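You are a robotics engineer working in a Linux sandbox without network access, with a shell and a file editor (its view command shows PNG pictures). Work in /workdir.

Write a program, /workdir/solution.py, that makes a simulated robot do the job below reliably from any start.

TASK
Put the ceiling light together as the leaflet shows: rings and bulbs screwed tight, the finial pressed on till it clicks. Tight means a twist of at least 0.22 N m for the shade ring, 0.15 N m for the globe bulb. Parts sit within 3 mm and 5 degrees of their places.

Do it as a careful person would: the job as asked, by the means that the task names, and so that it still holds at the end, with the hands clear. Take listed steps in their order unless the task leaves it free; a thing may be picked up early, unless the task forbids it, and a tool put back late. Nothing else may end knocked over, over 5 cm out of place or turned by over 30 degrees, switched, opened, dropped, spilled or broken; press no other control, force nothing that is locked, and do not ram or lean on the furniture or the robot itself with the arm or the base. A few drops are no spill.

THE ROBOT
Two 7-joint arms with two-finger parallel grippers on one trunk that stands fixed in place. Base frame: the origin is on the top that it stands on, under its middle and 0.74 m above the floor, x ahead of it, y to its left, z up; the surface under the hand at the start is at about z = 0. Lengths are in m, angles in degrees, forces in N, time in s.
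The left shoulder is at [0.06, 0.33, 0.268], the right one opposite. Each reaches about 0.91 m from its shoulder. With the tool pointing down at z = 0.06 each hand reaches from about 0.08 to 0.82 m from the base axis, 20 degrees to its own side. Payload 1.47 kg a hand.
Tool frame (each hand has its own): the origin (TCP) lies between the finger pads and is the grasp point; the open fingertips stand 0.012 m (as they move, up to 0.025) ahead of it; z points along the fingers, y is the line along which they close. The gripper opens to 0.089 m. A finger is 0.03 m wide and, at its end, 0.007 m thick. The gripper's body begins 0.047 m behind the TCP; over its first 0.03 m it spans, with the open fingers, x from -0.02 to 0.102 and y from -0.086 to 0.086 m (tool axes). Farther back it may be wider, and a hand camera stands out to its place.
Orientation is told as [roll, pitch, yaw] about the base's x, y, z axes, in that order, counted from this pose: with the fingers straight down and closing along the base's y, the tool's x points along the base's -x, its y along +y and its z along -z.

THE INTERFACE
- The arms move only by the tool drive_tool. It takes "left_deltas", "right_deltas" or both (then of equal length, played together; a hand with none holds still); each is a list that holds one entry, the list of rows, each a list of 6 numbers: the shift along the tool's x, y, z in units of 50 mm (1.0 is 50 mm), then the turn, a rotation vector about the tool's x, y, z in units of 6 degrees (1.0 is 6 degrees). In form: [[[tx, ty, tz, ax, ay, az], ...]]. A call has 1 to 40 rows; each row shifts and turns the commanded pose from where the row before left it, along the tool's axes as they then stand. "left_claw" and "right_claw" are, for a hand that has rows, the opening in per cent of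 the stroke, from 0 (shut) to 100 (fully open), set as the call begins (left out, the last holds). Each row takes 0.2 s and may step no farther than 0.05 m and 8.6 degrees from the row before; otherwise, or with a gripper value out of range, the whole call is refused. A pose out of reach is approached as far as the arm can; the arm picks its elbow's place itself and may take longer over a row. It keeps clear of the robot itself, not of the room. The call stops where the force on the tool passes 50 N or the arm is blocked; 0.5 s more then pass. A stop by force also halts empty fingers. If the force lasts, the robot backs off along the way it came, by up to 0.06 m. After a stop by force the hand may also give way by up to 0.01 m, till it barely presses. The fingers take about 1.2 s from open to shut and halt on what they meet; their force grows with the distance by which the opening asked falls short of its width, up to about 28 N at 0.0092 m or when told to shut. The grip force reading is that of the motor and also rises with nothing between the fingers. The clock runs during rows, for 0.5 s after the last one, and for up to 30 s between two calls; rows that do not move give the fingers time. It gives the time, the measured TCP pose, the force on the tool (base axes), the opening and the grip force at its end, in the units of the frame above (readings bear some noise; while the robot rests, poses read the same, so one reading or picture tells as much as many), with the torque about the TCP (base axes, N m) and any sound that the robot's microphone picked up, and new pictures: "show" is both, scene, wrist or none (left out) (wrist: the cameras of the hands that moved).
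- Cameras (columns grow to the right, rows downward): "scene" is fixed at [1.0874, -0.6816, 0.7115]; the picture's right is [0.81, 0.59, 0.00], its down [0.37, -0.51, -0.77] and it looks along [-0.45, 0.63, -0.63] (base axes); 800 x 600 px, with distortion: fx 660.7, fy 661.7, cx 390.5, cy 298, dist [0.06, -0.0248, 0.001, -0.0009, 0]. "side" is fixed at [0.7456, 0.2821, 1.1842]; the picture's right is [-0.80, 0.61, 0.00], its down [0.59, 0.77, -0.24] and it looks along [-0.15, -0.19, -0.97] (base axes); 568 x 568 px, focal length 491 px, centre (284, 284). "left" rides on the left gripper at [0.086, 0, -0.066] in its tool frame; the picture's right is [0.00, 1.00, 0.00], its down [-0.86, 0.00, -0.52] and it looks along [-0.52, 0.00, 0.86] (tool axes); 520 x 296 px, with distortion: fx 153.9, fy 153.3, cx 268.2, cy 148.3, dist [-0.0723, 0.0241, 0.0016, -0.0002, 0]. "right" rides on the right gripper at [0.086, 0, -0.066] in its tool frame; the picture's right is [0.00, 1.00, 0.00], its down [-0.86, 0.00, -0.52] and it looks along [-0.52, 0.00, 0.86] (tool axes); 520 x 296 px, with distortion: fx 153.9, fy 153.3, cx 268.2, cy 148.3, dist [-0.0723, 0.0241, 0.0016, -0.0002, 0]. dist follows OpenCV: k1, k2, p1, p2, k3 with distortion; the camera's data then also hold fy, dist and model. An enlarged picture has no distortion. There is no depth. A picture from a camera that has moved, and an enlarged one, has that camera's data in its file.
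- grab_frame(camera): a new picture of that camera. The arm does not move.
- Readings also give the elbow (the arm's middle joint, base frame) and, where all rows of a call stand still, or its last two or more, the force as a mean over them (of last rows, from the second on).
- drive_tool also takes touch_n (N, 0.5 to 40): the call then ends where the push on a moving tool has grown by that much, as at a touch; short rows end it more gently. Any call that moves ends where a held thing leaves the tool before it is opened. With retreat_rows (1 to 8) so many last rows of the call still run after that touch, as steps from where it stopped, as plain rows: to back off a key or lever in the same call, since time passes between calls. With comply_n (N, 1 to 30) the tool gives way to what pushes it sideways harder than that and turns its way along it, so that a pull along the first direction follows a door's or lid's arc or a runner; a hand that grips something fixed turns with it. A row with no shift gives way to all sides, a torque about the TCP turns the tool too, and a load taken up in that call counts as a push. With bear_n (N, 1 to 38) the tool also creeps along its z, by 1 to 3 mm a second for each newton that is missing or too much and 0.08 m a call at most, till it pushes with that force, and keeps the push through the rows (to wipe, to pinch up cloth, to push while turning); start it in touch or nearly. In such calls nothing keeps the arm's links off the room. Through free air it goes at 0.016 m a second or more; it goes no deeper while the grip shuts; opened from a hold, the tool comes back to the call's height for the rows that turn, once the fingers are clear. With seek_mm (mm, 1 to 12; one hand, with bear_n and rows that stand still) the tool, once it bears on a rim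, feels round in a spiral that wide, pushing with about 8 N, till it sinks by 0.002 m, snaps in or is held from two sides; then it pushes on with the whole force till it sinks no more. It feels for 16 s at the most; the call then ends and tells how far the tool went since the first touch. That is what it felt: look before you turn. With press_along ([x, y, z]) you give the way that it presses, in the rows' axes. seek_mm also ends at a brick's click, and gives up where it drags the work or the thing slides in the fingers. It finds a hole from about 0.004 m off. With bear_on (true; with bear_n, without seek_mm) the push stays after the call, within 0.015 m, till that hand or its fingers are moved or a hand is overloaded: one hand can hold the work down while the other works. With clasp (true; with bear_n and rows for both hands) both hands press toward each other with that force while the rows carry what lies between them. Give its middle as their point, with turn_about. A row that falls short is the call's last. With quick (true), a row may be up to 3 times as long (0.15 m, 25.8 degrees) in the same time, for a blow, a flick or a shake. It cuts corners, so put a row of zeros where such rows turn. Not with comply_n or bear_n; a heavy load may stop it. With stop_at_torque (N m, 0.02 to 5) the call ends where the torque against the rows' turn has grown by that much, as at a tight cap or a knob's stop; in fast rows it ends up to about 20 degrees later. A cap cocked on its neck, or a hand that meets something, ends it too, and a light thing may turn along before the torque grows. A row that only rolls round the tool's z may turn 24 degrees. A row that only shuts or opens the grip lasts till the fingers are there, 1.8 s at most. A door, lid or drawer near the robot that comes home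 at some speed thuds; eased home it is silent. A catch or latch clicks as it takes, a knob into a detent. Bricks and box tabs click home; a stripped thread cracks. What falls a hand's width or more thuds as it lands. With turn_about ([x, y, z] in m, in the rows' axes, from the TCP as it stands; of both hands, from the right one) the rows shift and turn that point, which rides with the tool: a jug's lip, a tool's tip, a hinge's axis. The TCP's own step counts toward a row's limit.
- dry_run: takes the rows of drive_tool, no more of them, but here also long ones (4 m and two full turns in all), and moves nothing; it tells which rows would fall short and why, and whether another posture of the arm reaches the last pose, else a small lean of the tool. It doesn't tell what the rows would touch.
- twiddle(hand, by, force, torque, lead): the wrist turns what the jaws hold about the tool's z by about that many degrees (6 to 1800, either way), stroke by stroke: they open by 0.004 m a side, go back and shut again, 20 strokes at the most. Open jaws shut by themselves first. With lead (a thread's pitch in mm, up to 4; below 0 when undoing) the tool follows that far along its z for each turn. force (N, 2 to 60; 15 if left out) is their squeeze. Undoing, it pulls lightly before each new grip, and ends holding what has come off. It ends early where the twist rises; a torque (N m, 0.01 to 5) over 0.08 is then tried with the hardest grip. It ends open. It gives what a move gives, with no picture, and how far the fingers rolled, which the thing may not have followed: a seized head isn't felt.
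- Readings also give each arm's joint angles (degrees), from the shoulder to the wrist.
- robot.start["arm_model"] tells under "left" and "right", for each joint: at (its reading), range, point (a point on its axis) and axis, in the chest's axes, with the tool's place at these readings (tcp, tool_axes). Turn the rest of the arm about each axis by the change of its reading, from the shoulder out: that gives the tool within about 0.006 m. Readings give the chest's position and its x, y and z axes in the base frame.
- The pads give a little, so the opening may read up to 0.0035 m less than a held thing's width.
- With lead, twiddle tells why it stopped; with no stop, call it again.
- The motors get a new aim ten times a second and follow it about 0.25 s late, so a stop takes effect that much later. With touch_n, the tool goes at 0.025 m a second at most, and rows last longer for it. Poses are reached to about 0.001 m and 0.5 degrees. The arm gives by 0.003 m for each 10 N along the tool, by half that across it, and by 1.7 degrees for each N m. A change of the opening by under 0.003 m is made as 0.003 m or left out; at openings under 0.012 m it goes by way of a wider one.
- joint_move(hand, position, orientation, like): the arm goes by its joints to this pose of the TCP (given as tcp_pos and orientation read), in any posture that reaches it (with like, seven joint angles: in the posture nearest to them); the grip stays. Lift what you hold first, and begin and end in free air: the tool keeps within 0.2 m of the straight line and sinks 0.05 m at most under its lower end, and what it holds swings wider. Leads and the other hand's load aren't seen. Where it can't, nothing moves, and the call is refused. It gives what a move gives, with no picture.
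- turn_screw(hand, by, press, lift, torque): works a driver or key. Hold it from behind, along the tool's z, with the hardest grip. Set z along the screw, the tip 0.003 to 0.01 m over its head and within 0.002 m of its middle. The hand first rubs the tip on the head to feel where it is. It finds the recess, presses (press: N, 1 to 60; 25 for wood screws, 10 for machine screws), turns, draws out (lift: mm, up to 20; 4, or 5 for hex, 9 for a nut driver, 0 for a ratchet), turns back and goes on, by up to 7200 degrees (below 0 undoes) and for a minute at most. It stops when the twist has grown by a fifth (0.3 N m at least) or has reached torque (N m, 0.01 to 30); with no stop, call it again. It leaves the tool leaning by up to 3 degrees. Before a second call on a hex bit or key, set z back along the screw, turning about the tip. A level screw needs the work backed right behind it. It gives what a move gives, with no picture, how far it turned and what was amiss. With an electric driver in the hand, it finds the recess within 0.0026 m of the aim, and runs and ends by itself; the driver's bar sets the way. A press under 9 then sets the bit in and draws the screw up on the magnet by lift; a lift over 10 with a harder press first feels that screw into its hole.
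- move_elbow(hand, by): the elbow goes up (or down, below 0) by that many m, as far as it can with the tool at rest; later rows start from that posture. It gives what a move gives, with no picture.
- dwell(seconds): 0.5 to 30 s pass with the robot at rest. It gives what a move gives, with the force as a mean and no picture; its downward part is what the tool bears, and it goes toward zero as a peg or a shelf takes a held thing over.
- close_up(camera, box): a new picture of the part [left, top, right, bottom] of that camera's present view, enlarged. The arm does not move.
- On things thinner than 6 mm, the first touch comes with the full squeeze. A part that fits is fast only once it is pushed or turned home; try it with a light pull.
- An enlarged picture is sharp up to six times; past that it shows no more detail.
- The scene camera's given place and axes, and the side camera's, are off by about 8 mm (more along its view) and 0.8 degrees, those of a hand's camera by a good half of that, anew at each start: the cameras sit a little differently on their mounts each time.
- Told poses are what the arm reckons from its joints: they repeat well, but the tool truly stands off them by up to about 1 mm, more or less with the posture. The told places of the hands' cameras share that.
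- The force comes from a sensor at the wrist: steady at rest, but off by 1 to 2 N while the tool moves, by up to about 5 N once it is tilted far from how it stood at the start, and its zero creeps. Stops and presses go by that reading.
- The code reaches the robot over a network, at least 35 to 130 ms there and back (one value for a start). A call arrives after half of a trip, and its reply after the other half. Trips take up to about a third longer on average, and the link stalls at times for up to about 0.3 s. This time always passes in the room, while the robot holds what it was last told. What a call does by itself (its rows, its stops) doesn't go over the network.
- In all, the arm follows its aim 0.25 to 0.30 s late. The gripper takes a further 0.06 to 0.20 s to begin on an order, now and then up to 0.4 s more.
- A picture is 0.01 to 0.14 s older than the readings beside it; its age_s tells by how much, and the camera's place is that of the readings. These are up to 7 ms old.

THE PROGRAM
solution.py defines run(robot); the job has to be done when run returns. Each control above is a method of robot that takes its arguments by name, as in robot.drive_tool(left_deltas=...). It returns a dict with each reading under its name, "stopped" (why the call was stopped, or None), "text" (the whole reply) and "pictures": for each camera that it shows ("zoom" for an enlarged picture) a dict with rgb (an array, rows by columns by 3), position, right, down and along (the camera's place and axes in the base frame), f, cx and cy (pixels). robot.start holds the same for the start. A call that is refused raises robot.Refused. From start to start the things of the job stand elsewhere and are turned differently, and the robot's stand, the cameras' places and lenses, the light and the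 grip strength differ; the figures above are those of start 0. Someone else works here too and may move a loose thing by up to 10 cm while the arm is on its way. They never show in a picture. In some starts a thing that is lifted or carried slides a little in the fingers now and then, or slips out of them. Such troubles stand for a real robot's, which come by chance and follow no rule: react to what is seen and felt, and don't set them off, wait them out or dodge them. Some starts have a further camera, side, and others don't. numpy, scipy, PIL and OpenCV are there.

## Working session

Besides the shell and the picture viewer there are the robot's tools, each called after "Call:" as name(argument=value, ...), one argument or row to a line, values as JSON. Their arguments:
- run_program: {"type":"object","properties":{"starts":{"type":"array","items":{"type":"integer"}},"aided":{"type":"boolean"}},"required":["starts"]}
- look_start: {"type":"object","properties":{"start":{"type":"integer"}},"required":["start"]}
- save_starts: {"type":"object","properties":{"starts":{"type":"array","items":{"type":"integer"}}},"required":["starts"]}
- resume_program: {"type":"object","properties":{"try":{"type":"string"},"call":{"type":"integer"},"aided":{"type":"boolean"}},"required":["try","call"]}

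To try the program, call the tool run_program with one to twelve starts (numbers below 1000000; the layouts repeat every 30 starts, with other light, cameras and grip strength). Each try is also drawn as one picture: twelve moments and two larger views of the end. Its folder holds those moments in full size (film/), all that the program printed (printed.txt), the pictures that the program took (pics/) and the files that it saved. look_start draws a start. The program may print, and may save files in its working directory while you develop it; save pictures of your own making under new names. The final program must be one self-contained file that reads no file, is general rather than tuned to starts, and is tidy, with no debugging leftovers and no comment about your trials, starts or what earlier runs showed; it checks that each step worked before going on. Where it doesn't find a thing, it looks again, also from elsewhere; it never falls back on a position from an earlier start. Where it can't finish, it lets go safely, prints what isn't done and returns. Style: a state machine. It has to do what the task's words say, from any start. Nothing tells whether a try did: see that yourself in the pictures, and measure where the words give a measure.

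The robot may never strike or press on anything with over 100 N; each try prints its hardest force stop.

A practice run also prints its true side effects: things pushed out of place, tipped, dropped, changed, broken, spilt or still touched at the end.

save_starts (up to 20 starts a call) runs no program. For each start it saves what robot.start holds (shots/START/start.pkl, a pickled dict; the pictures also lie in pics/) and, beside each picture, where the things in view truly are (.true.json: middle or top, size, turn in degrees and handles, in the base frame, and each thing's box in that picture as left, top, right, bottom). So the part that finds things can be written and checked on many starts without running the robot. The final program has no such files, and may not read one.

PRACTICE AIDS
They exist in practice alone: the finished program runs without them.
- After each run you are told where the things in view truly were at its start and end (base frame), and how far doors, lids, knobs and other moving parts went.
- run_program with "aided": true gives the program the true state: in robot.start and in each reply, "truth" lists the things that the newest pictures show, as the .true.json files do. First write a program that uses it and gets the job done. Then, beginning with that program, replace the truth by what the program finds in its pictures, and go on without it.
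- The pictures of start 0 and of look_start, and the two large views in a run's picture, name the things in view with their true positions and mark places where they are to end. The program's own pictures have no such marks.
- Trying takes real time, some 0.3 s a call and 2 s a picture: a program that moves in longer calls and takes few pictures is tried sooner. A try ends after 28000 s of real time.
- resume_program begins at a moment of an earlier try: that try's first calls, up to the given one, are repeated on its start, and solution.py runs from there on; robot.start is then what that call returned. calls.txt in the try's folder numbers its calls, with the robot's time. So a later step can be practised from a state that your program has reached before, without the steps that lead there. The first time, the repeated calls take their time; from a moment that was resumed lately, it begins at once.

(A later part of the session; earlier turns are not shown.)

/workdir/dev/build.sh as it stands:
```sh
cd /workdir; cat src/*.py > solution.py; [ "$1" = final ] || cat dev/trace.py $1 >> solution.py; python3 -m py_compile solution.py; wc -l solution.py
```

View /workdir/tmp/lf.png

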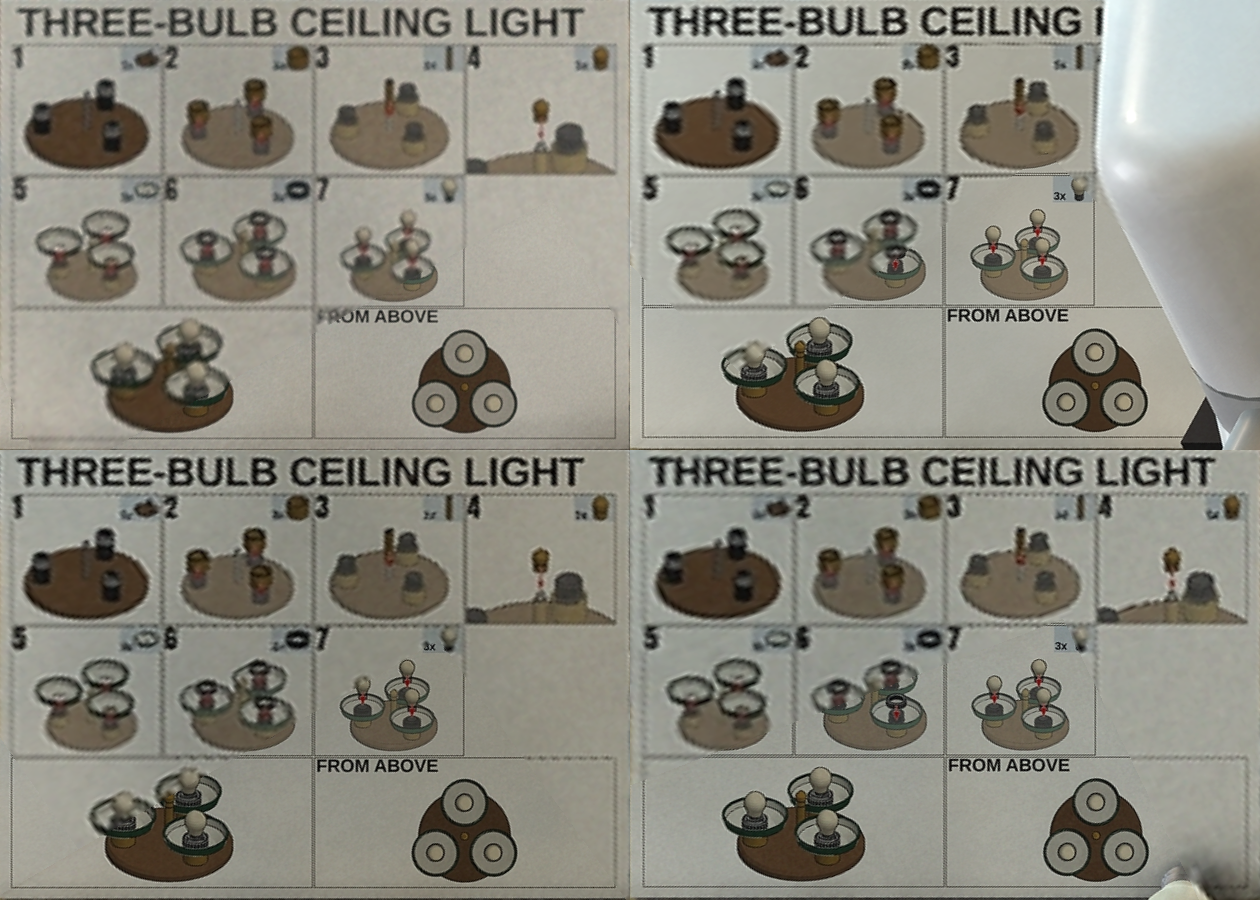

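```bash
cd /workdir; sh dev/build.sh final; python - <<'E'
import ast,re
s=open('solution.py').read();t=ast.parse(s)
names=set()
for n in ast.walk(t):
    if isinstance(n,(ast.FunctionDef,ast.ClassDef)): names.add(n.name)
    if isinstance(n,ast.Attribute) and isinstance(n.ctx,ast.Store): names.add(n.attr)
    if isinstance(n,ast.Name) and isinstance(n.ctx,ast.Store): names.add(n.id)
    if isinstance(n,ast.alias): names.add((n.asname or n.name).split('.')[0])
print('once:',[n for n in names if len(re.findall(r'\b'+n+r'\b',s))<2])
for f in ast.walk(t):
    if isinstance(f,ast.FunctionDef):
        st={n.id for n in ast.walk(f) if isinstance(n,ast.Name) and isinstance(n.ctx,ast.Store)}|{a.arg for a in f.args.args}
        ld={n.id for n in ast.walk(f) if isinstance(n,ast.Name) and isinstance(n.ctx,ast.Load)}
        if st-ld-{'_','self'}: print(f.name,st-ld-{'_','self'})
E
grep -n "truth\|open(\|pickle\|print(\|# " solution.py | grep -v "# ---\|# [A-Z_]*$" | cut -c1-150
```

```text
1850 solution.py
once: ['__mul__']
348:# For each material under white light: log brightness, log red/blue and log green/red, then their spreads.
750:        # By the board's edge a part may rest on either level.
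1226:            # Till the leaflet has been found, the shoulder's bulge is best turned backward.
1375:# Where the left hand stands to look: x and y from the lamp, its height and its yaw. The right hand mirrors them.
1774:            # The arm gives outward as the push grows, and a finial that sticks is rocked a little.
1793:            # A click or a twist has told more than a picture can.
1797:                print(f"Fitted: {kind.name}, {self.fastened or 'seated'}.")
1843:            print(f"Not fitted: {', '.join(left)}. Last trouble: {self.setbacks[-1]}.")
1845:            print("The light is put together.")
```

Call:
run_program(
  starts=[20,21,22,23,24,25,26,27,28,29],
)

```text
start 20: the program ran to its end; ended at 1150 s after 727 calls; force stops 0; side effects: none; picture: runs/030_start20/film.png
truly, at the start (base frame, m): socket sleeve middle [0.681, -0.197, 0.029], turned -124.0 degrees; enamel shade middle [0.64, -0.375, 0.028], turned 90.0 degrees; socket sleeve middle [0.603, -0.19, 0.029], turned -90.0 degrees; enamel shade middle [0.46, -0.423, 0.028], turned 2.0 degrees; socket sleeve middle [0.495, -0.199, 0.029], turned -149.0 degrees; enamel shade middle [0.472, 0.427, 0.026], turned 138.0 degrees; stem tube middle [0.425, -0.235, 0.053], turned 90.0 degrees; shade ring middle [0.574, 0.278, 0.02], turned 88.0 degrees; shade ring middle [0.617, 0.452, 0.008], turned -37.0 degrees; shade ring middle [0.68, 0.275, 0.02], turned 90.0 degrees; globe bulb middle [0.665, 0.185, 0.05], turned 90.0 degrees; globe bulb middle [0.6, 0.196, 0.031], turned -131.0 degrees; globe bulb middle [0.371, 0.209, 0.023], turned 106.0 degrees; finial middle [0.682, 0.397, 0.023], turned 127.0 degrees; light leaflet middle [0.24, -0.02, 0.133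], turned 90.0 degrees; lamp canopy middle [0.55, -0.02, 0.068], turned 90.0 degrees
truly, at the end (base frame, m): socket sleeve middle [0.606, 0.059, 0.049], turned -85.0 degrees; enamel shade middle [0.46, -0.011, 0.081], turned 145.0 degrees; socket sleeve middle [0.458, -0.009, 0.049], turned -51.0 degrees; enamel shade middle [0.591, -0.104, 0.081], turned -63.0 degrees; socket sleeve middle [0.591, -0.104, 0.049], turned -169.0 degrees; enamel shade middle [0.606, 0.058, 0.081], turned 70.0 degrees; stem tube middle [0.551, -0.018, 0.073], turned 95.0 degrees; shade ring middle [0.591, -0.104, 0.077], turned -140.0 degrees; shade ring middle [0.606, 0.058, 0.077], turned -37.0 degrees; shade ring middle [0.458, -0.01, 0.077], turned -121.0 degrees; globe bulb middle [0.458, -0.01, 0.109], turned -84.0 degrees; globe bulb middle [0.606, 0.058, 0.109], turned 42.0 degrees; globe bulb middle [0.591, -0.104, 0.109], turned -89.0 degrees; finial middle [0.552, -0.019, 0.131], turned 108.0 degrees; drop cloth middle [0.222, 0.54, 0.025], its own corners [[0.142, 0.637, 0.007], [0.19, 0.543, 0.001], [0.141, 0.462, 0.04], [0.304, 0.536, 0.003]], 16% lying open
Fitted: socket sleeve, seated.
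Fitted: socket sleeve, seated.
Fitted: socket sleeve, seated.
Fitted: stem tube, seated.
Fitted: finial, clicked home.
Fitted: enamel shade, seated.
Fitted: enamel shade, seated.
Fitted: enamel shade, seated.
Fitted: shade ring, tightened to 0.41 N m.
Fitted: shade ring, tightened to 0.45 N m.
Fitted: shade ring, tightened to 0.45 N m.
Fitted: globe bulb, tightened to 0.24 N m.
Fitted: globe bulb, tightened to 0.23 N m.
Fitted: globe bulb, tightened to 0.24 N m.
The light is put together.

start 21: the program ran to its end; ended at 1007 s after 602 calls; force stops 0; side effects: none; picture: runs/030_start21/film.png
truly, at the start (base frame, m): socket sleeve middle [0.64, -0.213, 0.029], turned 113.0 degrees; enamel shade middle [0.59, -0.325, 0.028], turned 90.0 degrees; socket sleeve middle [0.548, -0.206, 0.029], turned 178.0 degrees; enamel shade middle [0.405, -0.373, 0.028], turned -172.0 degrees; socket sleeve middle [0.456, -0.185, 0.029], turned 90.0 degrees; enamel shade middle [0.394, 0.408, 0.028], turned -44.0 degrees; stem tube middle [0.375, -0.185, 0.053], turned 90.0 degrees; shade ring middle [0.545, 0.325, 0.02], turned 90.0 degrees; shade ring middle [0.549, 0.393, 0.02], turned -86.0 degrees; shade ring middle [0.63, 0.325, 0.02], turned 90.0 degrees; globe bulb middle [0.589, 0.259, 0.031], turned 10.0 degrees; globe bulb middle [0.515, 0.235, 0.05], turned 90.0 degrees; globe bulb middle [0.35, 0.213, 0.029], turned -112.0 degrees; finial middle [0.651, 0.427, 0.023], turned 13.0 degrees; light leaflet middle [0.191, 0.054, 0.133], turned 94.0 degrees; lamp canopy middle [0.5, 0.03, 0.068], turned 90.0 degrees
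truly, at the end (base frame, m): socket sleeve middle [0.547, 0.112, 0.049], turned 158.0 degrees; enamel shade middle [0.407, 0.032, 0.081], turned 134.0 degrees; socket sleeve middle [0.406, 0.032, 0.049], turned -153.0 degrees; enamel shade middle [0.546, -0.05, 0.081], turned 156.0 degrees; socket sleeve middle [0.546, -0.05, 0.049], turned 74.0 degrees; enamel shade middle [0.547, 0.112, 0.081], turned -150.0 degrees; stem tube middle [0.5, 0.031, 0.073], turned 50.0 degrees; shade ring middle [0.547, 0.112, 0.077], turned -117.0 degrees; shade ring middle [0.406, 0.032, 0.077], turned -52.0 degrees; shade ring middle [0.546, -0.051, 0.077], turned -131.0 degrees; globe bulb middle [0.406, 0.032, 0.109], turned 53.0 degrees; globe bulb middle [0.547, 0.112, 0.109], turned -39.0 degrees; globe bulb middle [0.546, -0.051, 0.109], turned -128.0 degrees; finial middle [0.5, 0.031, 0.131], turned -170.0 degrees; drop cloth middle [0.172, 0.59, 0.025], its own corners [[0.092, 0.687, 0.007], [0.139, 0.593, 0.001], [0.09, 0.512, 0.04], [0.254, 0.586, 0.003]], 16% lying open
Fitted: socket sleeve, seated.
Fitted: socket sleeve, seated.
Fitted: socket sleeve, seated.
Fitted: stem tube, seated.
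Fitted: finial, clicked home.
Fitted: enamel shade, seated.
Fitted: enamel shade, seated.
Fitted: enamel shade, seated.
Fitted: shade ring, tightened to 0.50 N m.
Fitted: shade ring, tightened to 0.47 N m.
Fitted: shade ring, tightened to 0.50 N m.
Fitted: globe bulb, tightened to 0.25 N m.
Fitted: globe bulb, tightened to 0.24 N m.
Fitted: globe bulb, tightened to 0.23 N m.
The light is put together.

start 22: the program ran to its end; ended at 894 s after 568 calls; force stops 0; side effects: none; picture: runs/030_start22/film.png
truly, at the start (base frame, m): socket sleeve middle [0.666, -0.213, 0.029], turned -41.0 degrees; enamel shade middle [0.587, -0.459, 0.028], turned -70.0 degrees; socket sleeve middle [0.588, -0.235, 0.029], turned 90.0 degrees; enamel shade middle [0.4, -0.427, 0.028], turned -164.0 degrees; socket sleeve middle [0.698, -0.302, 0.029], turned 98.0 degrees; enamel shade middle [0.425, 0.343, 0.028], turned 179.0 degrees; stem tube middle [0.425, -0.235, 0.053], turned 90.0 degrees; shade ring middle [0.595, 0.275, 0.02], turned 90.0 degrees; shade ring middle [0.61, 0.389, 0.02], turned -139.0 degrees; shade ring middle [0.68, 0.275, 0.02], turned 90.0 degrees; globe bulb middle [0.665, 0.185, 0.05], turned 90.0 degrees; globe bulb middle [0.565, 0.185, 0.05], turned 90.0 degrees; globe bulb middle [0.506, 0.177, 0.031], turned 31.0 degrees; finial middle [0.679, 0.329, 0.023], turned -133.0 degrees; light leaflet middle [0.252, 0.005, 0.133], turned 91.0 degrees; lamp canopy middle [0.55, -0.02, 0.068], turned 90.0 degrees
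truly, at the end (base frame, m): socket sleeve middle [0.595, -0.104, 0.049], turned -44.0 degrees; enamel shade middle [0.458, -0.016, 0.081], turned -90.0 degrees; socket sleeve middle [0.458, -0.017, 0.049], turned 88.0 degrees; enamel shade middle [0.595, -0.103, 0.081], turned 162.0 degrees; socket sleeve middle [0.602, 0.059, 0.049], turned 96.0 degrees; enamel shade middle [0.602, 0.058, 0.081], turned 175.0 degrees; stem tube middle [0.552, -0.021, 0.073], turned 91.0 degrees; shade ring middle [0.595, -0.104, 0.077], turned -102.0 degrees; shade ring middle [0.601, 0.059, 0.077], turned -90.0 degrees; shade ring middle [0.457, -0.017, 0.077], turned -118.0 degrees; globe bulb middle [0.457, -0.017, 0.109], turned 172.0 degrees; globe bulb middle [0.601, 0.059, 0.109], turned -68.0 degrees; globe bulb middle [0.595, -0.104, 0.109], turned -175.0 degrees; finial middle [0.551, -0.021, 0.131], turned 79.0 degrees; drop cloth middle [0.222, 0.54, 0.025], its own corners [[0.142, 0.637, 0.007], [0.19, 0.543, 0.001], [0.141, 0.462, 0.04], [0.304, 0.536, 0.003]], 16% lying open
Fitted: socket sleeve, seated.
Fitted: socket sleeve, seated.
Fitted: socket sleeve, seated.
Fitted: stem tube, seated.
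Fitted: finial, clicked home.
Fitted: enamel shade, seated.
Fitted: enamel shade, seated.
Fitted: enamel shade, seated.
Fitted: shade ring, tightened to 0.46 N m.
Fitted: shade ring, tightened to 0.46 N m.
Fitted: shade ring, tightened to 0.57 N m.
Fitted: globe bulb, tightened to 0.23 N m.
Fitted: globe bulb, tightened to 0.24 N m.
Fitted: globe bulb, tightened to 0.24 N m.
The light is put together.

start 23: the program ran to its end; ended at 995 s after 573 calls; force stops 0; side effects: none; picture: runs/030_start23/film.png
truly, at the start (base frame, m): socket sleeve middle [0.64, -0.124, 0.029], turned -161.0 degrees; enamel shade middle [0.622, -0.325, 0.028], turned 119.0 degrees; socket sleeve middle [0.538, -0.135, 0.029], turned 90.0 degrees; enamel shade middle [0.391, -0.329, 0.028], turned 62.0 degrees; socket sleeve middle [0.456, -0.135, 0.029], turned 90.0 degrees; enamel shade middle [0.346, 0.419, 0.028], turned 127.0 degrees; stem tube middle [0.375, -0.135, 0.053], turned 90.0 degrees; shade ring middle [0.545, 0.375, 0.02], turned 90.0 degrees; shade ring middle [0.502, 0.465, 0.02], turned 25.0 degrees; shade ring middle [0.63, 0.375, 0.02], turned 90.0 degrees; globe bulb middle [0.615, 0.285, 0.05], turned 90.0 degrees; globe bulb middle [0.515, 0.285, 0.05], turned 90.0 degrees; globe bulb middle [0.415, 0.285, 0.05], turned 90.0 degrees; finial middle [0.623, 0.433, 0.023], turned -47.0 degrees; lamp canopy middle [0.5, 0.08, 0.068], turned 90.0 degrees; lamp work board middle [0.505, 0.08, 0.015], turned 90.0 degrees
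truly, at the end (base frame, m): socket sleeve middle [0.548, -0.003, 0.049], turned -132.0 degrees; enamel shade middle [0.408, 0.08, 0.081], turned 180.0 degrees; socket sleeve middle [0.407, 0.08, 0.049], turned 134.0 degrees; enamel shade middle [0.548, -0.003, 0.081], turned 165.0 degrees; socket sleeve middle [0.549, 0.16, 0.049], turned 89.0 degrees; enamel shade middle [0.55, 0.161, 0.081], turned 171.0 degrees; stem tube middle [0.502, 0.079, 0.073], turned 98.0 degrees; shade ring middle [0.549, 0.16, 0.077], turned 81.0 degrees; shade ring middle [0.407, 0.08, 0.077], turned -167.0 degrees; shade ring middle [0.548, -0.003, 0.077], turned 156.0 degrees; globe bulb middle [0.407, 0.08, 0.109], turned -140.0 degrees; globe bulb middle [0.549, 0.16, 0.109], turned 127.0 degrees; globe bulb middle [0.548, -0.003, 0.109], turned -21.0 degrees; finial middle [0.501, 0.079, 0.131], turned 131.0 degrees
Fitted: socket sleeve, seated.
Fitted: socket sleeve, seated.
Fitted: socket sleeve, seated.
Fitted: stem tube, seated.
Fitted: finial, clicked home.
Fitted: enamel shade, seated.
Fitted: enamel shade, seated.
Fitted: enamel shade, seated.
Fitted: shade ring, tightened to 0.41 N m.
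Fitted: shade ring, tightened to 0.43 N m.
Fitted: shade ring, tightened to 0.45 N m.
Fitted: globe bulb, tightened to 0.23 N m.
Fitted: globe bulb, tightened to 0.24 N m.
Fitted: globe bulb, tightened to 0.23 N m.
The light is put together.

start 24: the program ran to its end; ended at 1060 s after 597 calls; force stops 0; side effects: none; picture: runs/030_start24/film.png
truly, at the start (base frame, m): socket sleeve middle [0.67, -0.185, 0.029], turned 90.0 degrees; enamel shade middle [0.637, -0.301, 0.028], turned 79.0 degrees; socket sleeve middle [0.582, -0.155, 0.029], turned 53.0 degrees; enamel shade middle [0.414, -0.374, 0.028], turned -123.0 degrees; socket sleeve middle [0.502, -0.162, 0.029], turned -83.0 degrees; enamel shade middle [0.401, 0.359, 0.028], turned -27.0 degrees; stem tube middle [0.425, -0.185, 0.053], turned 90.0 degrees; shade ring middle [0.595, 0.325, 0.02], turned 90.0 degrees; shade ring middle [0.594, 0.498, 0.008], turned -133.0 degrees; shade ring middle [0.68, 0.325, 0.02], turned 90.0 degrees; globe bulb middle [0.665, 0.235, 0.05], turned 90.0 degrees; globe bulb middle [0.565, 0.235, 0.05], turned 90.0 degrees; globe bulb middle [0.406, 0.234, 0.03], turned 104.0 degrees; finial middle [0.685, 0.456, 0.023], turned -31.0 degrees; light leaflet middle [0.207, 0.018, 0.133], turned 96.0 degrees; lamp canopy middle [0.55, 0.03, 0.068], turned 90.0 degrees
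truly, at the end (base frame, m): socket sleeve middle [0.596, -0.054, 0.049], turned 102.0 degrees; enamel shade middle [0.458, 0.032, 0.081], turned 124.0 degrees; socket sleeve middle [0.458, 0.032, 0.049], turned 96.0 degrees; enamel shade middle [0.596, -0.054, 0.081], turned -171.0 degrees; socket sleeve middle [0.6, 0.109, 0.049], turned -87.0 degrees; enamel shade middle [0.602, 0.109, 0.081], turned -135.0 degrees; stem tube middle [0.551, 0.029, 0.073], turned 117.0 degrees; shade ring middle [0.601, 0.109, 0.077], turned 109.0 degrees; shade ring middle [0.457, 0.033, 0.077], turned 38.0 degrees; shade ring middle [0.595, -0.054, 0.077], turned 173.0 degrees; globe bulb middle [0.457, 0.033, 0.109], turned -172.0 degrees; globe bulb middle [0.601, 0.109, 0.109], turned -24.0 degrees; globe bulb middle [0.595, -0.054, 0.109], turned 84.0 degrees; finial middle [0.551, 0.029, 0.131], turned -119.0 degrees; drop cloth middle [0.222, 0.59, 0.025], its own corners [[0.142, 0.687, 0.007], [0.19, 0.593, 0.001], [0.141, 0.512, 0.04], [0.304, 0.586, 0.003]], 16% lying open
Fitted: socket sleeve, seated.
Fitted: socket sleeve, seated.
Fitted: socket sleeve, seated.
Fitted: stem tube, seated.
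Fitted: finial, clicked home.
Fitted: enamel shade, seated.
Fitted: enamel shade, seated.
Fitted: enamel shade, seated.
Fitted: shade ring, tightened to 0.43 N m.
Fitted: shade ring, tightened to 0.44 N m.
Fitted: shade ring, tightened to 0.42 N m.
Fitted: globe bulb, tightened to 0.24 N m.
Fitted: globe bulb, tightened to 0.23 N m.
Fitted: globe bulb, tightened to 0.23 N m.
The light is put together.

start 25: the program ran to its end; ended at 993 s after 868 calls; force stops 0; side effects: none; picture: runs/030_start25/film.png
truly, at the start (base frame, m): socket sleeve middle [0.717, -0.186, 0.029], turned 91.0 degrees; enamel shade middle [0.674, -0.368, 0.028], turned 121.0 degrees; socket sleeve middle [0.588, -0.185, 0.029], turned 90.0 degrees; enamel shade middle [0.451, -0.418, 0.026], turned -42.0 degrees; socket sleeve middle [0.503, -0.168, 0.029], turned -154.0 degrees; enamel shade middle [0.396, 0.366, 0.028], turned -82.0 degrees; stem tube middle [0.425, -0.185, 0.053], turned 90.0 degrees; shade ring middle [0.595, 0.325, 0.02], turned 90.0 degrees; shade ring middle [0.57, 0.508, 0.008], turned -99.0 degrees; shade ring middle [0.68, 0.325, 0.02], turned 90.0 degrees; globe bulb middle [0.665, 0.235, 0.05], turned 90.0 degrees; globe bulb middle [0.522, 0.23, 0.031], turned -141.0 degrees; globe bulb middle [0.432, 0.206, 0.031], turned -109.0 degrees; finial middle [0.717, 0.464, 0.023], turned 20.0 degrees; light leaflet middle [0.203, -0.04, 0.133], turned 89.0 degrees; lamp canopy middle [0.55, 0.03, 0.068], turned 90.0 degrees
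truly, at the end (base frame, m): socket sleeve middle [0.597, 0.111, 0.049], turned 74.0 degrees; enamel shade middle [0.598, -0.051, 0.082], turned 150.0 degrees; socket sleeve middle [0.456, 0.03, 0.049], turned 135.0 degrees; enamel shade middle [0.451, -0.418, 0.026], turned -42.0 degrees; socket sleeve middle [0.597, -0.051, 0.049], turned -125.0 degrees; enamel shade middle [0.597, 0.111, 0.082], turned -78.0 degrees; stem tube middle [0.55, 0.029, 0.073], turned 127.0 degrees; shade ring middle [0.595, 0.325, 0.02], turned 90.0 degrees; shade ring middle [0.57, 0.508, 0.008], turned -99.0 degrees; shade ring middle [0.68, 0.325, 0.02], turned 90.0 degrees; globe bulb middle [0.665, 0.235, 0.05], turned 90.0 degrees; globe bulb middle [0.522, 0.23, 0.031], turned -141.0 degrees; globe bulb middle [0.432, 0.206, 0.031], turned -109.0 degrees; finial middle [0.55, 0.03, 0.131], turned -111.0 degrees; drop cloth middle [0.222, 0.59, 0.025], its own corners [[0.142, 0.687, 0.007], [0.19, 0.593, 0.001], [0.141, 0.512, 0.04], [0.304, 0.586, 0.003]], 16% lying open
Fitted: socket sleeve, seated.
Fitted: socket sleeve, seated.
Fitted: socket sleeve, seated.
Fitted: stem tube, seated.
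Fitted: finial, clicked home.
Fitted: enamel shade, seated.
Fitted: enamel shade, seated.
Not fitted: 1 x enamel shade, 3 x shade ring, 3 x globe bulb. Last trouble: no enamel shade is to be seen.

start 26: the program ran to its end; ended at 1077 s after 609 calls; force stops 0; side effects: none; picture: runs/030_start26/film.png
truly, at the start (base frame, m): socket sleeve middle [0.719, -0.077, 0.029], turned 90.0 degrees; enamel shade middle [0.632, -0.373, 0.028], turned -106.0 degrees; socket sleeve middle [0.597, -0.163, 0.029], turned -20.0 degrees; enamel shade middle [0.392, -0.302, 0.028], turned -117.0 degrees; socket sleeve middle [0.516, -0.166, 0.029], turned 120.0 degrees; enamel shade middle [0.375, 0.375, 0.025], turned -11.0 degrees; stem tube middle [0.425, -0.185, 0.053], turned 90.0 degrees; shade ring middle [0.595, 0.325, 0.02], turned 90.0 degrees; shade ring middle [0.629, 0.497, 0.014], turned -146.0 degrees; shade ring middle [0.68, 0.325, 0.02], turned 90.0 degrees; globe bulb middle [0.665, 0.235, 0.05], turned 90.0 degrees; globe bulb middle [0.526, 0.243, 0.031], turned -145.0 degrees; globe bulb middle [0.376, 0.255, 0.027], turned 157.0 degrees; finial middle [0.72, 0.422, 0.023], turned 4.0 degrees; light leaflet middle [0.208, 0.039, 0.133], turned 96.0 degrees; lamp canopy middle [0.55, 0.03, 0.068], turned 90.0 degrees
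truly, at the end (base frame, m): socket sleeve middle [0.6, 0.111, 0.049], turned 132.0 degrees; enamel shade middle [0.458, 0.035, 0.081], turned -49.0 degrees; socket sleeve middle [0.457, 0.034, 0.049], turned -7.0 degrees; enamel shade middle [0.595, -0.052, 0.081], turned 175.0 degrees; socket sleeve middle [0.595, -0.052, 0.049], turned 146.0 degrees; enamel shade middle [0.601, 0.111, 0.081], turned 165.0 degrees; stem tube middle [0.551, 0.032, 0.073], turned 92.0 degrees; shade ring middle [0.6, 0.111, 0.077], turned 109.0 degrees; shade ring middle [0.456, 0.034, 0.077], turned 49.0 degrees; shade ring middle [0.595, -0.052, 0.077], turned -102.0 degrees; globe bulb middle [0.456, 0.034, 0.109], turned -99.0 degrees; globe bulb middle [0.6, 0.111, 0.109], turned 143.0 degrees; globe bulb middle [0.595, -0.052, 0.109], turned -159.0 degrees; finial middle [0.55, 0.031, 0.131], turned -146.0 degrees; drop cloth middle [0.222, 0.59, 0.025], its own corners [[0.142, 0.687, 0.007], [0.19, 0.593, 0.001], [0.141, 0.512, 0.04], [0.304, 0.586, 0.003]], 16% lying open
Fitted: socket sleeve, seated.
Fitted: socket sleeve, seated.
Fitted: socket sleeve, seated.
Fitted: stem tube, seated.
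Fitted: finial, clicked home.
Fitted: enamel shade, seated.
Fitted: enamel shade, seated.
Fitted: enamel shade, seated.
Fitted: shade ring, tightened to 0.42 N m.
Fitted: shade ring, tightened to 0.40 N m.
Fitted: shade ring, tightened to 0.42 N m.
Fitted: globe bulb, tightened to 0.23 N m.
Fitted: globe bulb, tightened to 0.23 N m.
Fitted: globe bulb, tightened to 0.23 N m.
The light is put together.

start 27: the program ran to its end; ended at 1018 s after 604 calls; force stops 0; side effects: none; picture: runs/030_start27/film.png
truly, at the start (base frame, m): socket sleeve middle [0.707, -0.206, 0.029], turned -34.0 degrees; enamel shade middle [0.659, -0.403, 0.028], turned 23.0 degrees; socket sleeve middle [0.587, -0.152, 0.029], turned -178.0 degrees; enamel shade middle [0.478, -0.342, 0.028], turned 168.0 degrees; socket sleeve middle [0.506, -0.185, 0.029], turned 90.0 degrees; enamel shade middle [0.415, 0.447, 0.028], turned 82.0 degrees; stem tube middle [0.425, -0.185, 0.053], turned 90.0 degrees; shade ring middle [0.544, 0.319, 0.02], turned 164.0 degrees; shade ring middle [0.55, 0.5, 0.008], turned -119.0 degrees; shade ring middle [0.68, 0.325, 0.02], turned 90.0 degrees; globe bulb middle [0.617, 0.214, 0.031], turned -144.0 degrees; globe bulb middle [0.565, 0.235, 0.05], turned 90.0 degrees; globe bulb middle [0.427, 0.264, 0.031], turned 159.0 degrees; finial middle [0.708, 0.462, 0.023], turned 83.0 degrees; lamp canopy middle [0.55, 0.03, 0.068], turned 90.0 degrees; lamp work board middle [0.555, 0.03, 0.015], turned 90.0 degrees
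truly, at the end (base frame, m): socket sleeve middle [0.596, -0.052, 0.049], turned -36.0 degrees; enamel shade middle [0.457, 0.034, 0.081], turned 143.0 degrees; socket sleeve middle [0.457, 0.033, 0.049], turned -135.0 degrees; enamel shade middle [0.596, -0.051, 0.081], turned 121.0 degrees; socket sleeve middle [0.6, 0.111, 0.049], turned 28.0 degrees; enamel shade middle [0.599, 0.111, 0.081], turned 73.0 degrees; stem tube middle [0.551, 0.031, 0.073], turned 147.0 degrees; shade ring middle [0.457, 0.033, 0.077], turned -16.0 degrees; shade ring middle [0.6, 0.111, 0.077], turned -99.0 degrees; shade ring middle [0.596, -0.052, 0.077], turned 157.0 degrees; globe bulb middle [0.457, 0.033, 0.109], turned 141.0 degrees; globe bulb middle [0.6, 0.111, 0.109], turned -112.0 degrees; globe bulb middle [0.596, -0.052, 0.109], turned 114.0 degrees; finial middle [0.551, 0.031, 0.131], turned -145.0 degrees; drop cloth middle [0.222, 0.59, 0.025], its own corners [[0.142, 0.687, 0.007], [0.19, 0.593, 0.001], [0.141, 0.512, 0.04], [0.304, 0.586, 0.003]], 16% lying open
Fitted: socket sleeve, seated.
Fitted: socket sleeve, seated.
Fitted: socket sleeve, seated.
Fitted: stem tube, seated.
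Fitted: finial, clicked home.
Fitted: enamel shade, seated.
Fitted: enamel shade, seated.
Fitted: enamel shade, seated.
Fitted: shade ring, tightened to 0.42 N m.
Fitted: shade ring, tightened to 0.52 N m.
Fitted: shade ring, tightened to 0.41 N m.
Fitted: globe bulb, tightened to 0.23 N m.
Fitted: globe bulb, tightened to 0.24 N m.
Fitted: globe bulb, tightened to 0.23 N m.
The light is put together.

start 28: the program ran to its end; ended at 962 s after 574 calls; force stops 0; side effects: none; picture: runs/030_start28/film.png
truly, at the start (base frame, m): socket sleeve middle [0.72, -0.202, 0.029], turned 161.0 degrees; enamel shade middle [0.625, -0.388, 0.028], turned 100.0 degrees; socket sleeve middle [0.624, -0.171, 0.029], turned -91.0 degrees; enamel shade middle [0.397, -0.313, 0.028], turned -7.0 degrees; socket sleeve middle [0.527, -0.185, 0.029], turned -66.0 degrees; enamel shade middle [0.369, 0.355, 0.024], turned -172.0 degrees; stem tube middle [0.425, -0.185, 0.053], turned 90.0 degrees; shade ring middle [0.576, 0.307, 0.02], turned 94.0 degrees; shade ring middle [0.574, 0.499, 0.008], turned -25.0 degrees; shade ring middle [0.657, 0.318, 0.02], turned -19.0 degrees; globe bulb middle [0.665, 0.235, 0.05], turned 90.0 degrees; globe bulb middle [0.565, 0.235, 0.05], turned 90.0 degrees; globe bulb middle [0.465, 0.235, 0.05], turned 90.0 degrees; finial middle [0.721, 0.455, 0.023], turned -161.0 degrees; lamp canopy middle [0.55, 0.03, 0.068], turned 90.0 degrees; lamp work board middle [0.555, 0.03, 0.015], turned 90.0 degrees
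truly, at the end (base frame, m): socket sleeve middle [0.592, -0.055, 0.049], turned 172.0 degrees; enamel shade middle [0.456, 0.036, 0.081], turned 156.0 degrees; socket sleeve middle [0.603, 0.108, 0.049], turned -126.0 degrees; enamel shade middle [0.592, -0.054, 0.081], turned -72.0 degrees; socket sleeve middle [0.456, 0.035, 0.049], turned -71.0 degrees; enamel shade middle [0.602, 0.107, 0.081], turned -86.0 degrees; stem tube middle [0.551, 0.029, 0.073], turned 70.0 degrees; shade ring middle [0.591, -0.055, 0.077], turned -171.0 degrees; shade ring middle [0.602, 0.108, 0.077], turned -23.0 degrees; shade ring middle [0.456, 0.036, 0.077], turned 164.0 degrees; globe bulb middle [0.456, 0.036, 0.109], turned -143.0 degrees; globe bulb middle [0.602, 0.108, 0.109], turned -53.0 degrees; globe bulb middle [0.591, -0.055, 0.109], turned 97.0 degrees; finial middle [0.55, 0.03, 0.131], turned 110.0 degrees; drop cloth middle [0.222, 0.59, 0.025], its own corners [[0.142, 0.687, 0.007], [0.19, 0.593, 0.001], [0.141, 0.512, 0.04], [0.304, 0.586, 0.003]], 16% lying open
Fitted: socket sleeve, seated.
Fitted: socket sleeve, seated.
Fitted: socket sleeve, seated.
Fitted: stem tube, seated.
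Fitted: finial, clicked home.
Fitted: enamel shade, seated.
Fitted: enamel shade, seated.
Fitted: enamel shade, seated.
Fitted: shade ring, tightened to 0.45 N m.
Fitted: shade ring, tightened to 0.46 N m.
Fitted: shade ring, tightened to 0.40 N m.
Fitted: globe bulb, tightened to 0.23 N m.
Fitted: globe bulb, tightened to 0.24 N m.
Fitted: globe bulb, tightened to 0.24 N m.
The light is put together.

start 29: the program ran to its end; ended at 978 s after 582 calls; force stops 0; side effects: none; picture: runs/030_start29/film.png
truly, at the start (base frame, m): socket sleeve middle [0.675, -0.215, 0.029], turned 77.0 degrees; enamel shade middle [0.635, -0.391, 0.028], turned 65.0 degrees; socket sleeve middle [0.589, -0.164, 0.029], turned -64.0 degrees; enamel shade middle [0.388, -0.289, 0.028], turned -88.0 degrees; socket sleeve middle [0.505, -0.148, 0.029], turned 168.0 degrees; enamel shade middle [0.464, 0.412, 0.028], turned 169.0 degrees; stem tube middle [0.425, -0.185, 0.053], turned 90.0 degrees; shade ring middle [0.595, 0.325, 0.02], turned 90.0 degrees; shade ring middle [0.602, 0.397, 0.02], turned -104.0 degrees; shade ring middle [0.68, 0.325, 0.02], turned 90.0 degrees; globe bulb middle [0.665, 0.235, 0.05], turned 90.0 degrees; globe bulb middle [0.565, 0.235, 0.05], turned 90.0 degrees; globe bulb middle [0.412, 0.223, 0.031], turned -153.0 degrees; finial middle [0.678, 0.379, 0.023], turned -45.0 degrees; light leaflet middle [0.204, -0.059, 0.133], turned 90.0 degrees; lamp canopy middle [0.55, 0.03, 0.068], turned 90.0 degrees
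truly, at the end (base frame, m): socket sleeve middle [0.455, 0.032, 0.049], turned 136.0 degrees; enamel shade middle [0.455, 0.031, 0.081], turned 179.0 degrees; socket sleeve middle [0.594, -0.052, 0.049], turned -66.0 degrees; enamel shade middle [0.595, -0.052, 0.081], turned 86.0 degrees; socket sleeve middle [0.598, 0.109, 0.049], turned 167.0 degrees; enamel shade middle [0.597, 0.11, 0.081], turned 150.0 degrees; stem tube middle [0.548, 0.03, 0.073], turned 94.0 degrees; shade ring middle [0.594, -0.053, 0.077], turned -114.0 degrees; shade ring middle [0.455, 0.031, 0.077], turned 33.0 degrees; shade ring middle [0.598, 0.11, 0.077], turned 153.0 degrees; globe bulb middle [0.455, 0.031, 0.109], turned -83.0 degrees; globe bulb middle [0.598, 0.11, 0.109], turned 158.0 degrees; globe bulb middle [0.594, -0.053, 0.109], turned 125.0 degrees; finial middle [0.549, 0.029, 0.131], turned -117.0 degrees; drop cloth middle [0.222, 0.59, 0.025], its own corners [[0.142, 0.687, 0.007], [0.19, 0.593, 0.001], [0.141, 0.512, 0.04], [0.304, 0.586, 0.003]], 16% lying open
Fitted: socket sleeve, seated.
Fitted: socket sleeve, seated.
Fitted: socket sleeve, seated.
Fitted: stem tube, seated.
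Fitted: finial, clicked home.
Fitted: enamel shade, seated.
Fitted: enamel shade, seated.
Fitted: enamel shade, seated.
Fitted: shade ring, tightened to 0.50 N m.
Fitted: shade ring, tightened to 0.42 N m.
Fitted: shade ring, tightened to 0.41 N m.
Fitted: globe bulb, tightened to 0.24 N m.
Fitted: globe bulb, tightened to 0.24 N m.
Fitted: globe bulb, tightened to 0.24 N m.
The light is put together.
```

```bash
cd /workdir && ls && wc -l src/*.py && diff -r src src_029 && echo same
```

```text
__pycache__
dev
pics
runs
shots
solution.py
src
src_015
src_020
src_021
src_024
src_028
src_029
start0
t1.py
tmp
  118 src/10_geometry.py
  173 src/20_shapes.py
   54 src/25_kit.py
  273 src/30_vision.py
  252 src/35_world.py
  106 src/40_kinematics.py
  144 src/50_rig.py
  252 src/60_planner.py
  478 src/70_job.py
 1850 total
same
```

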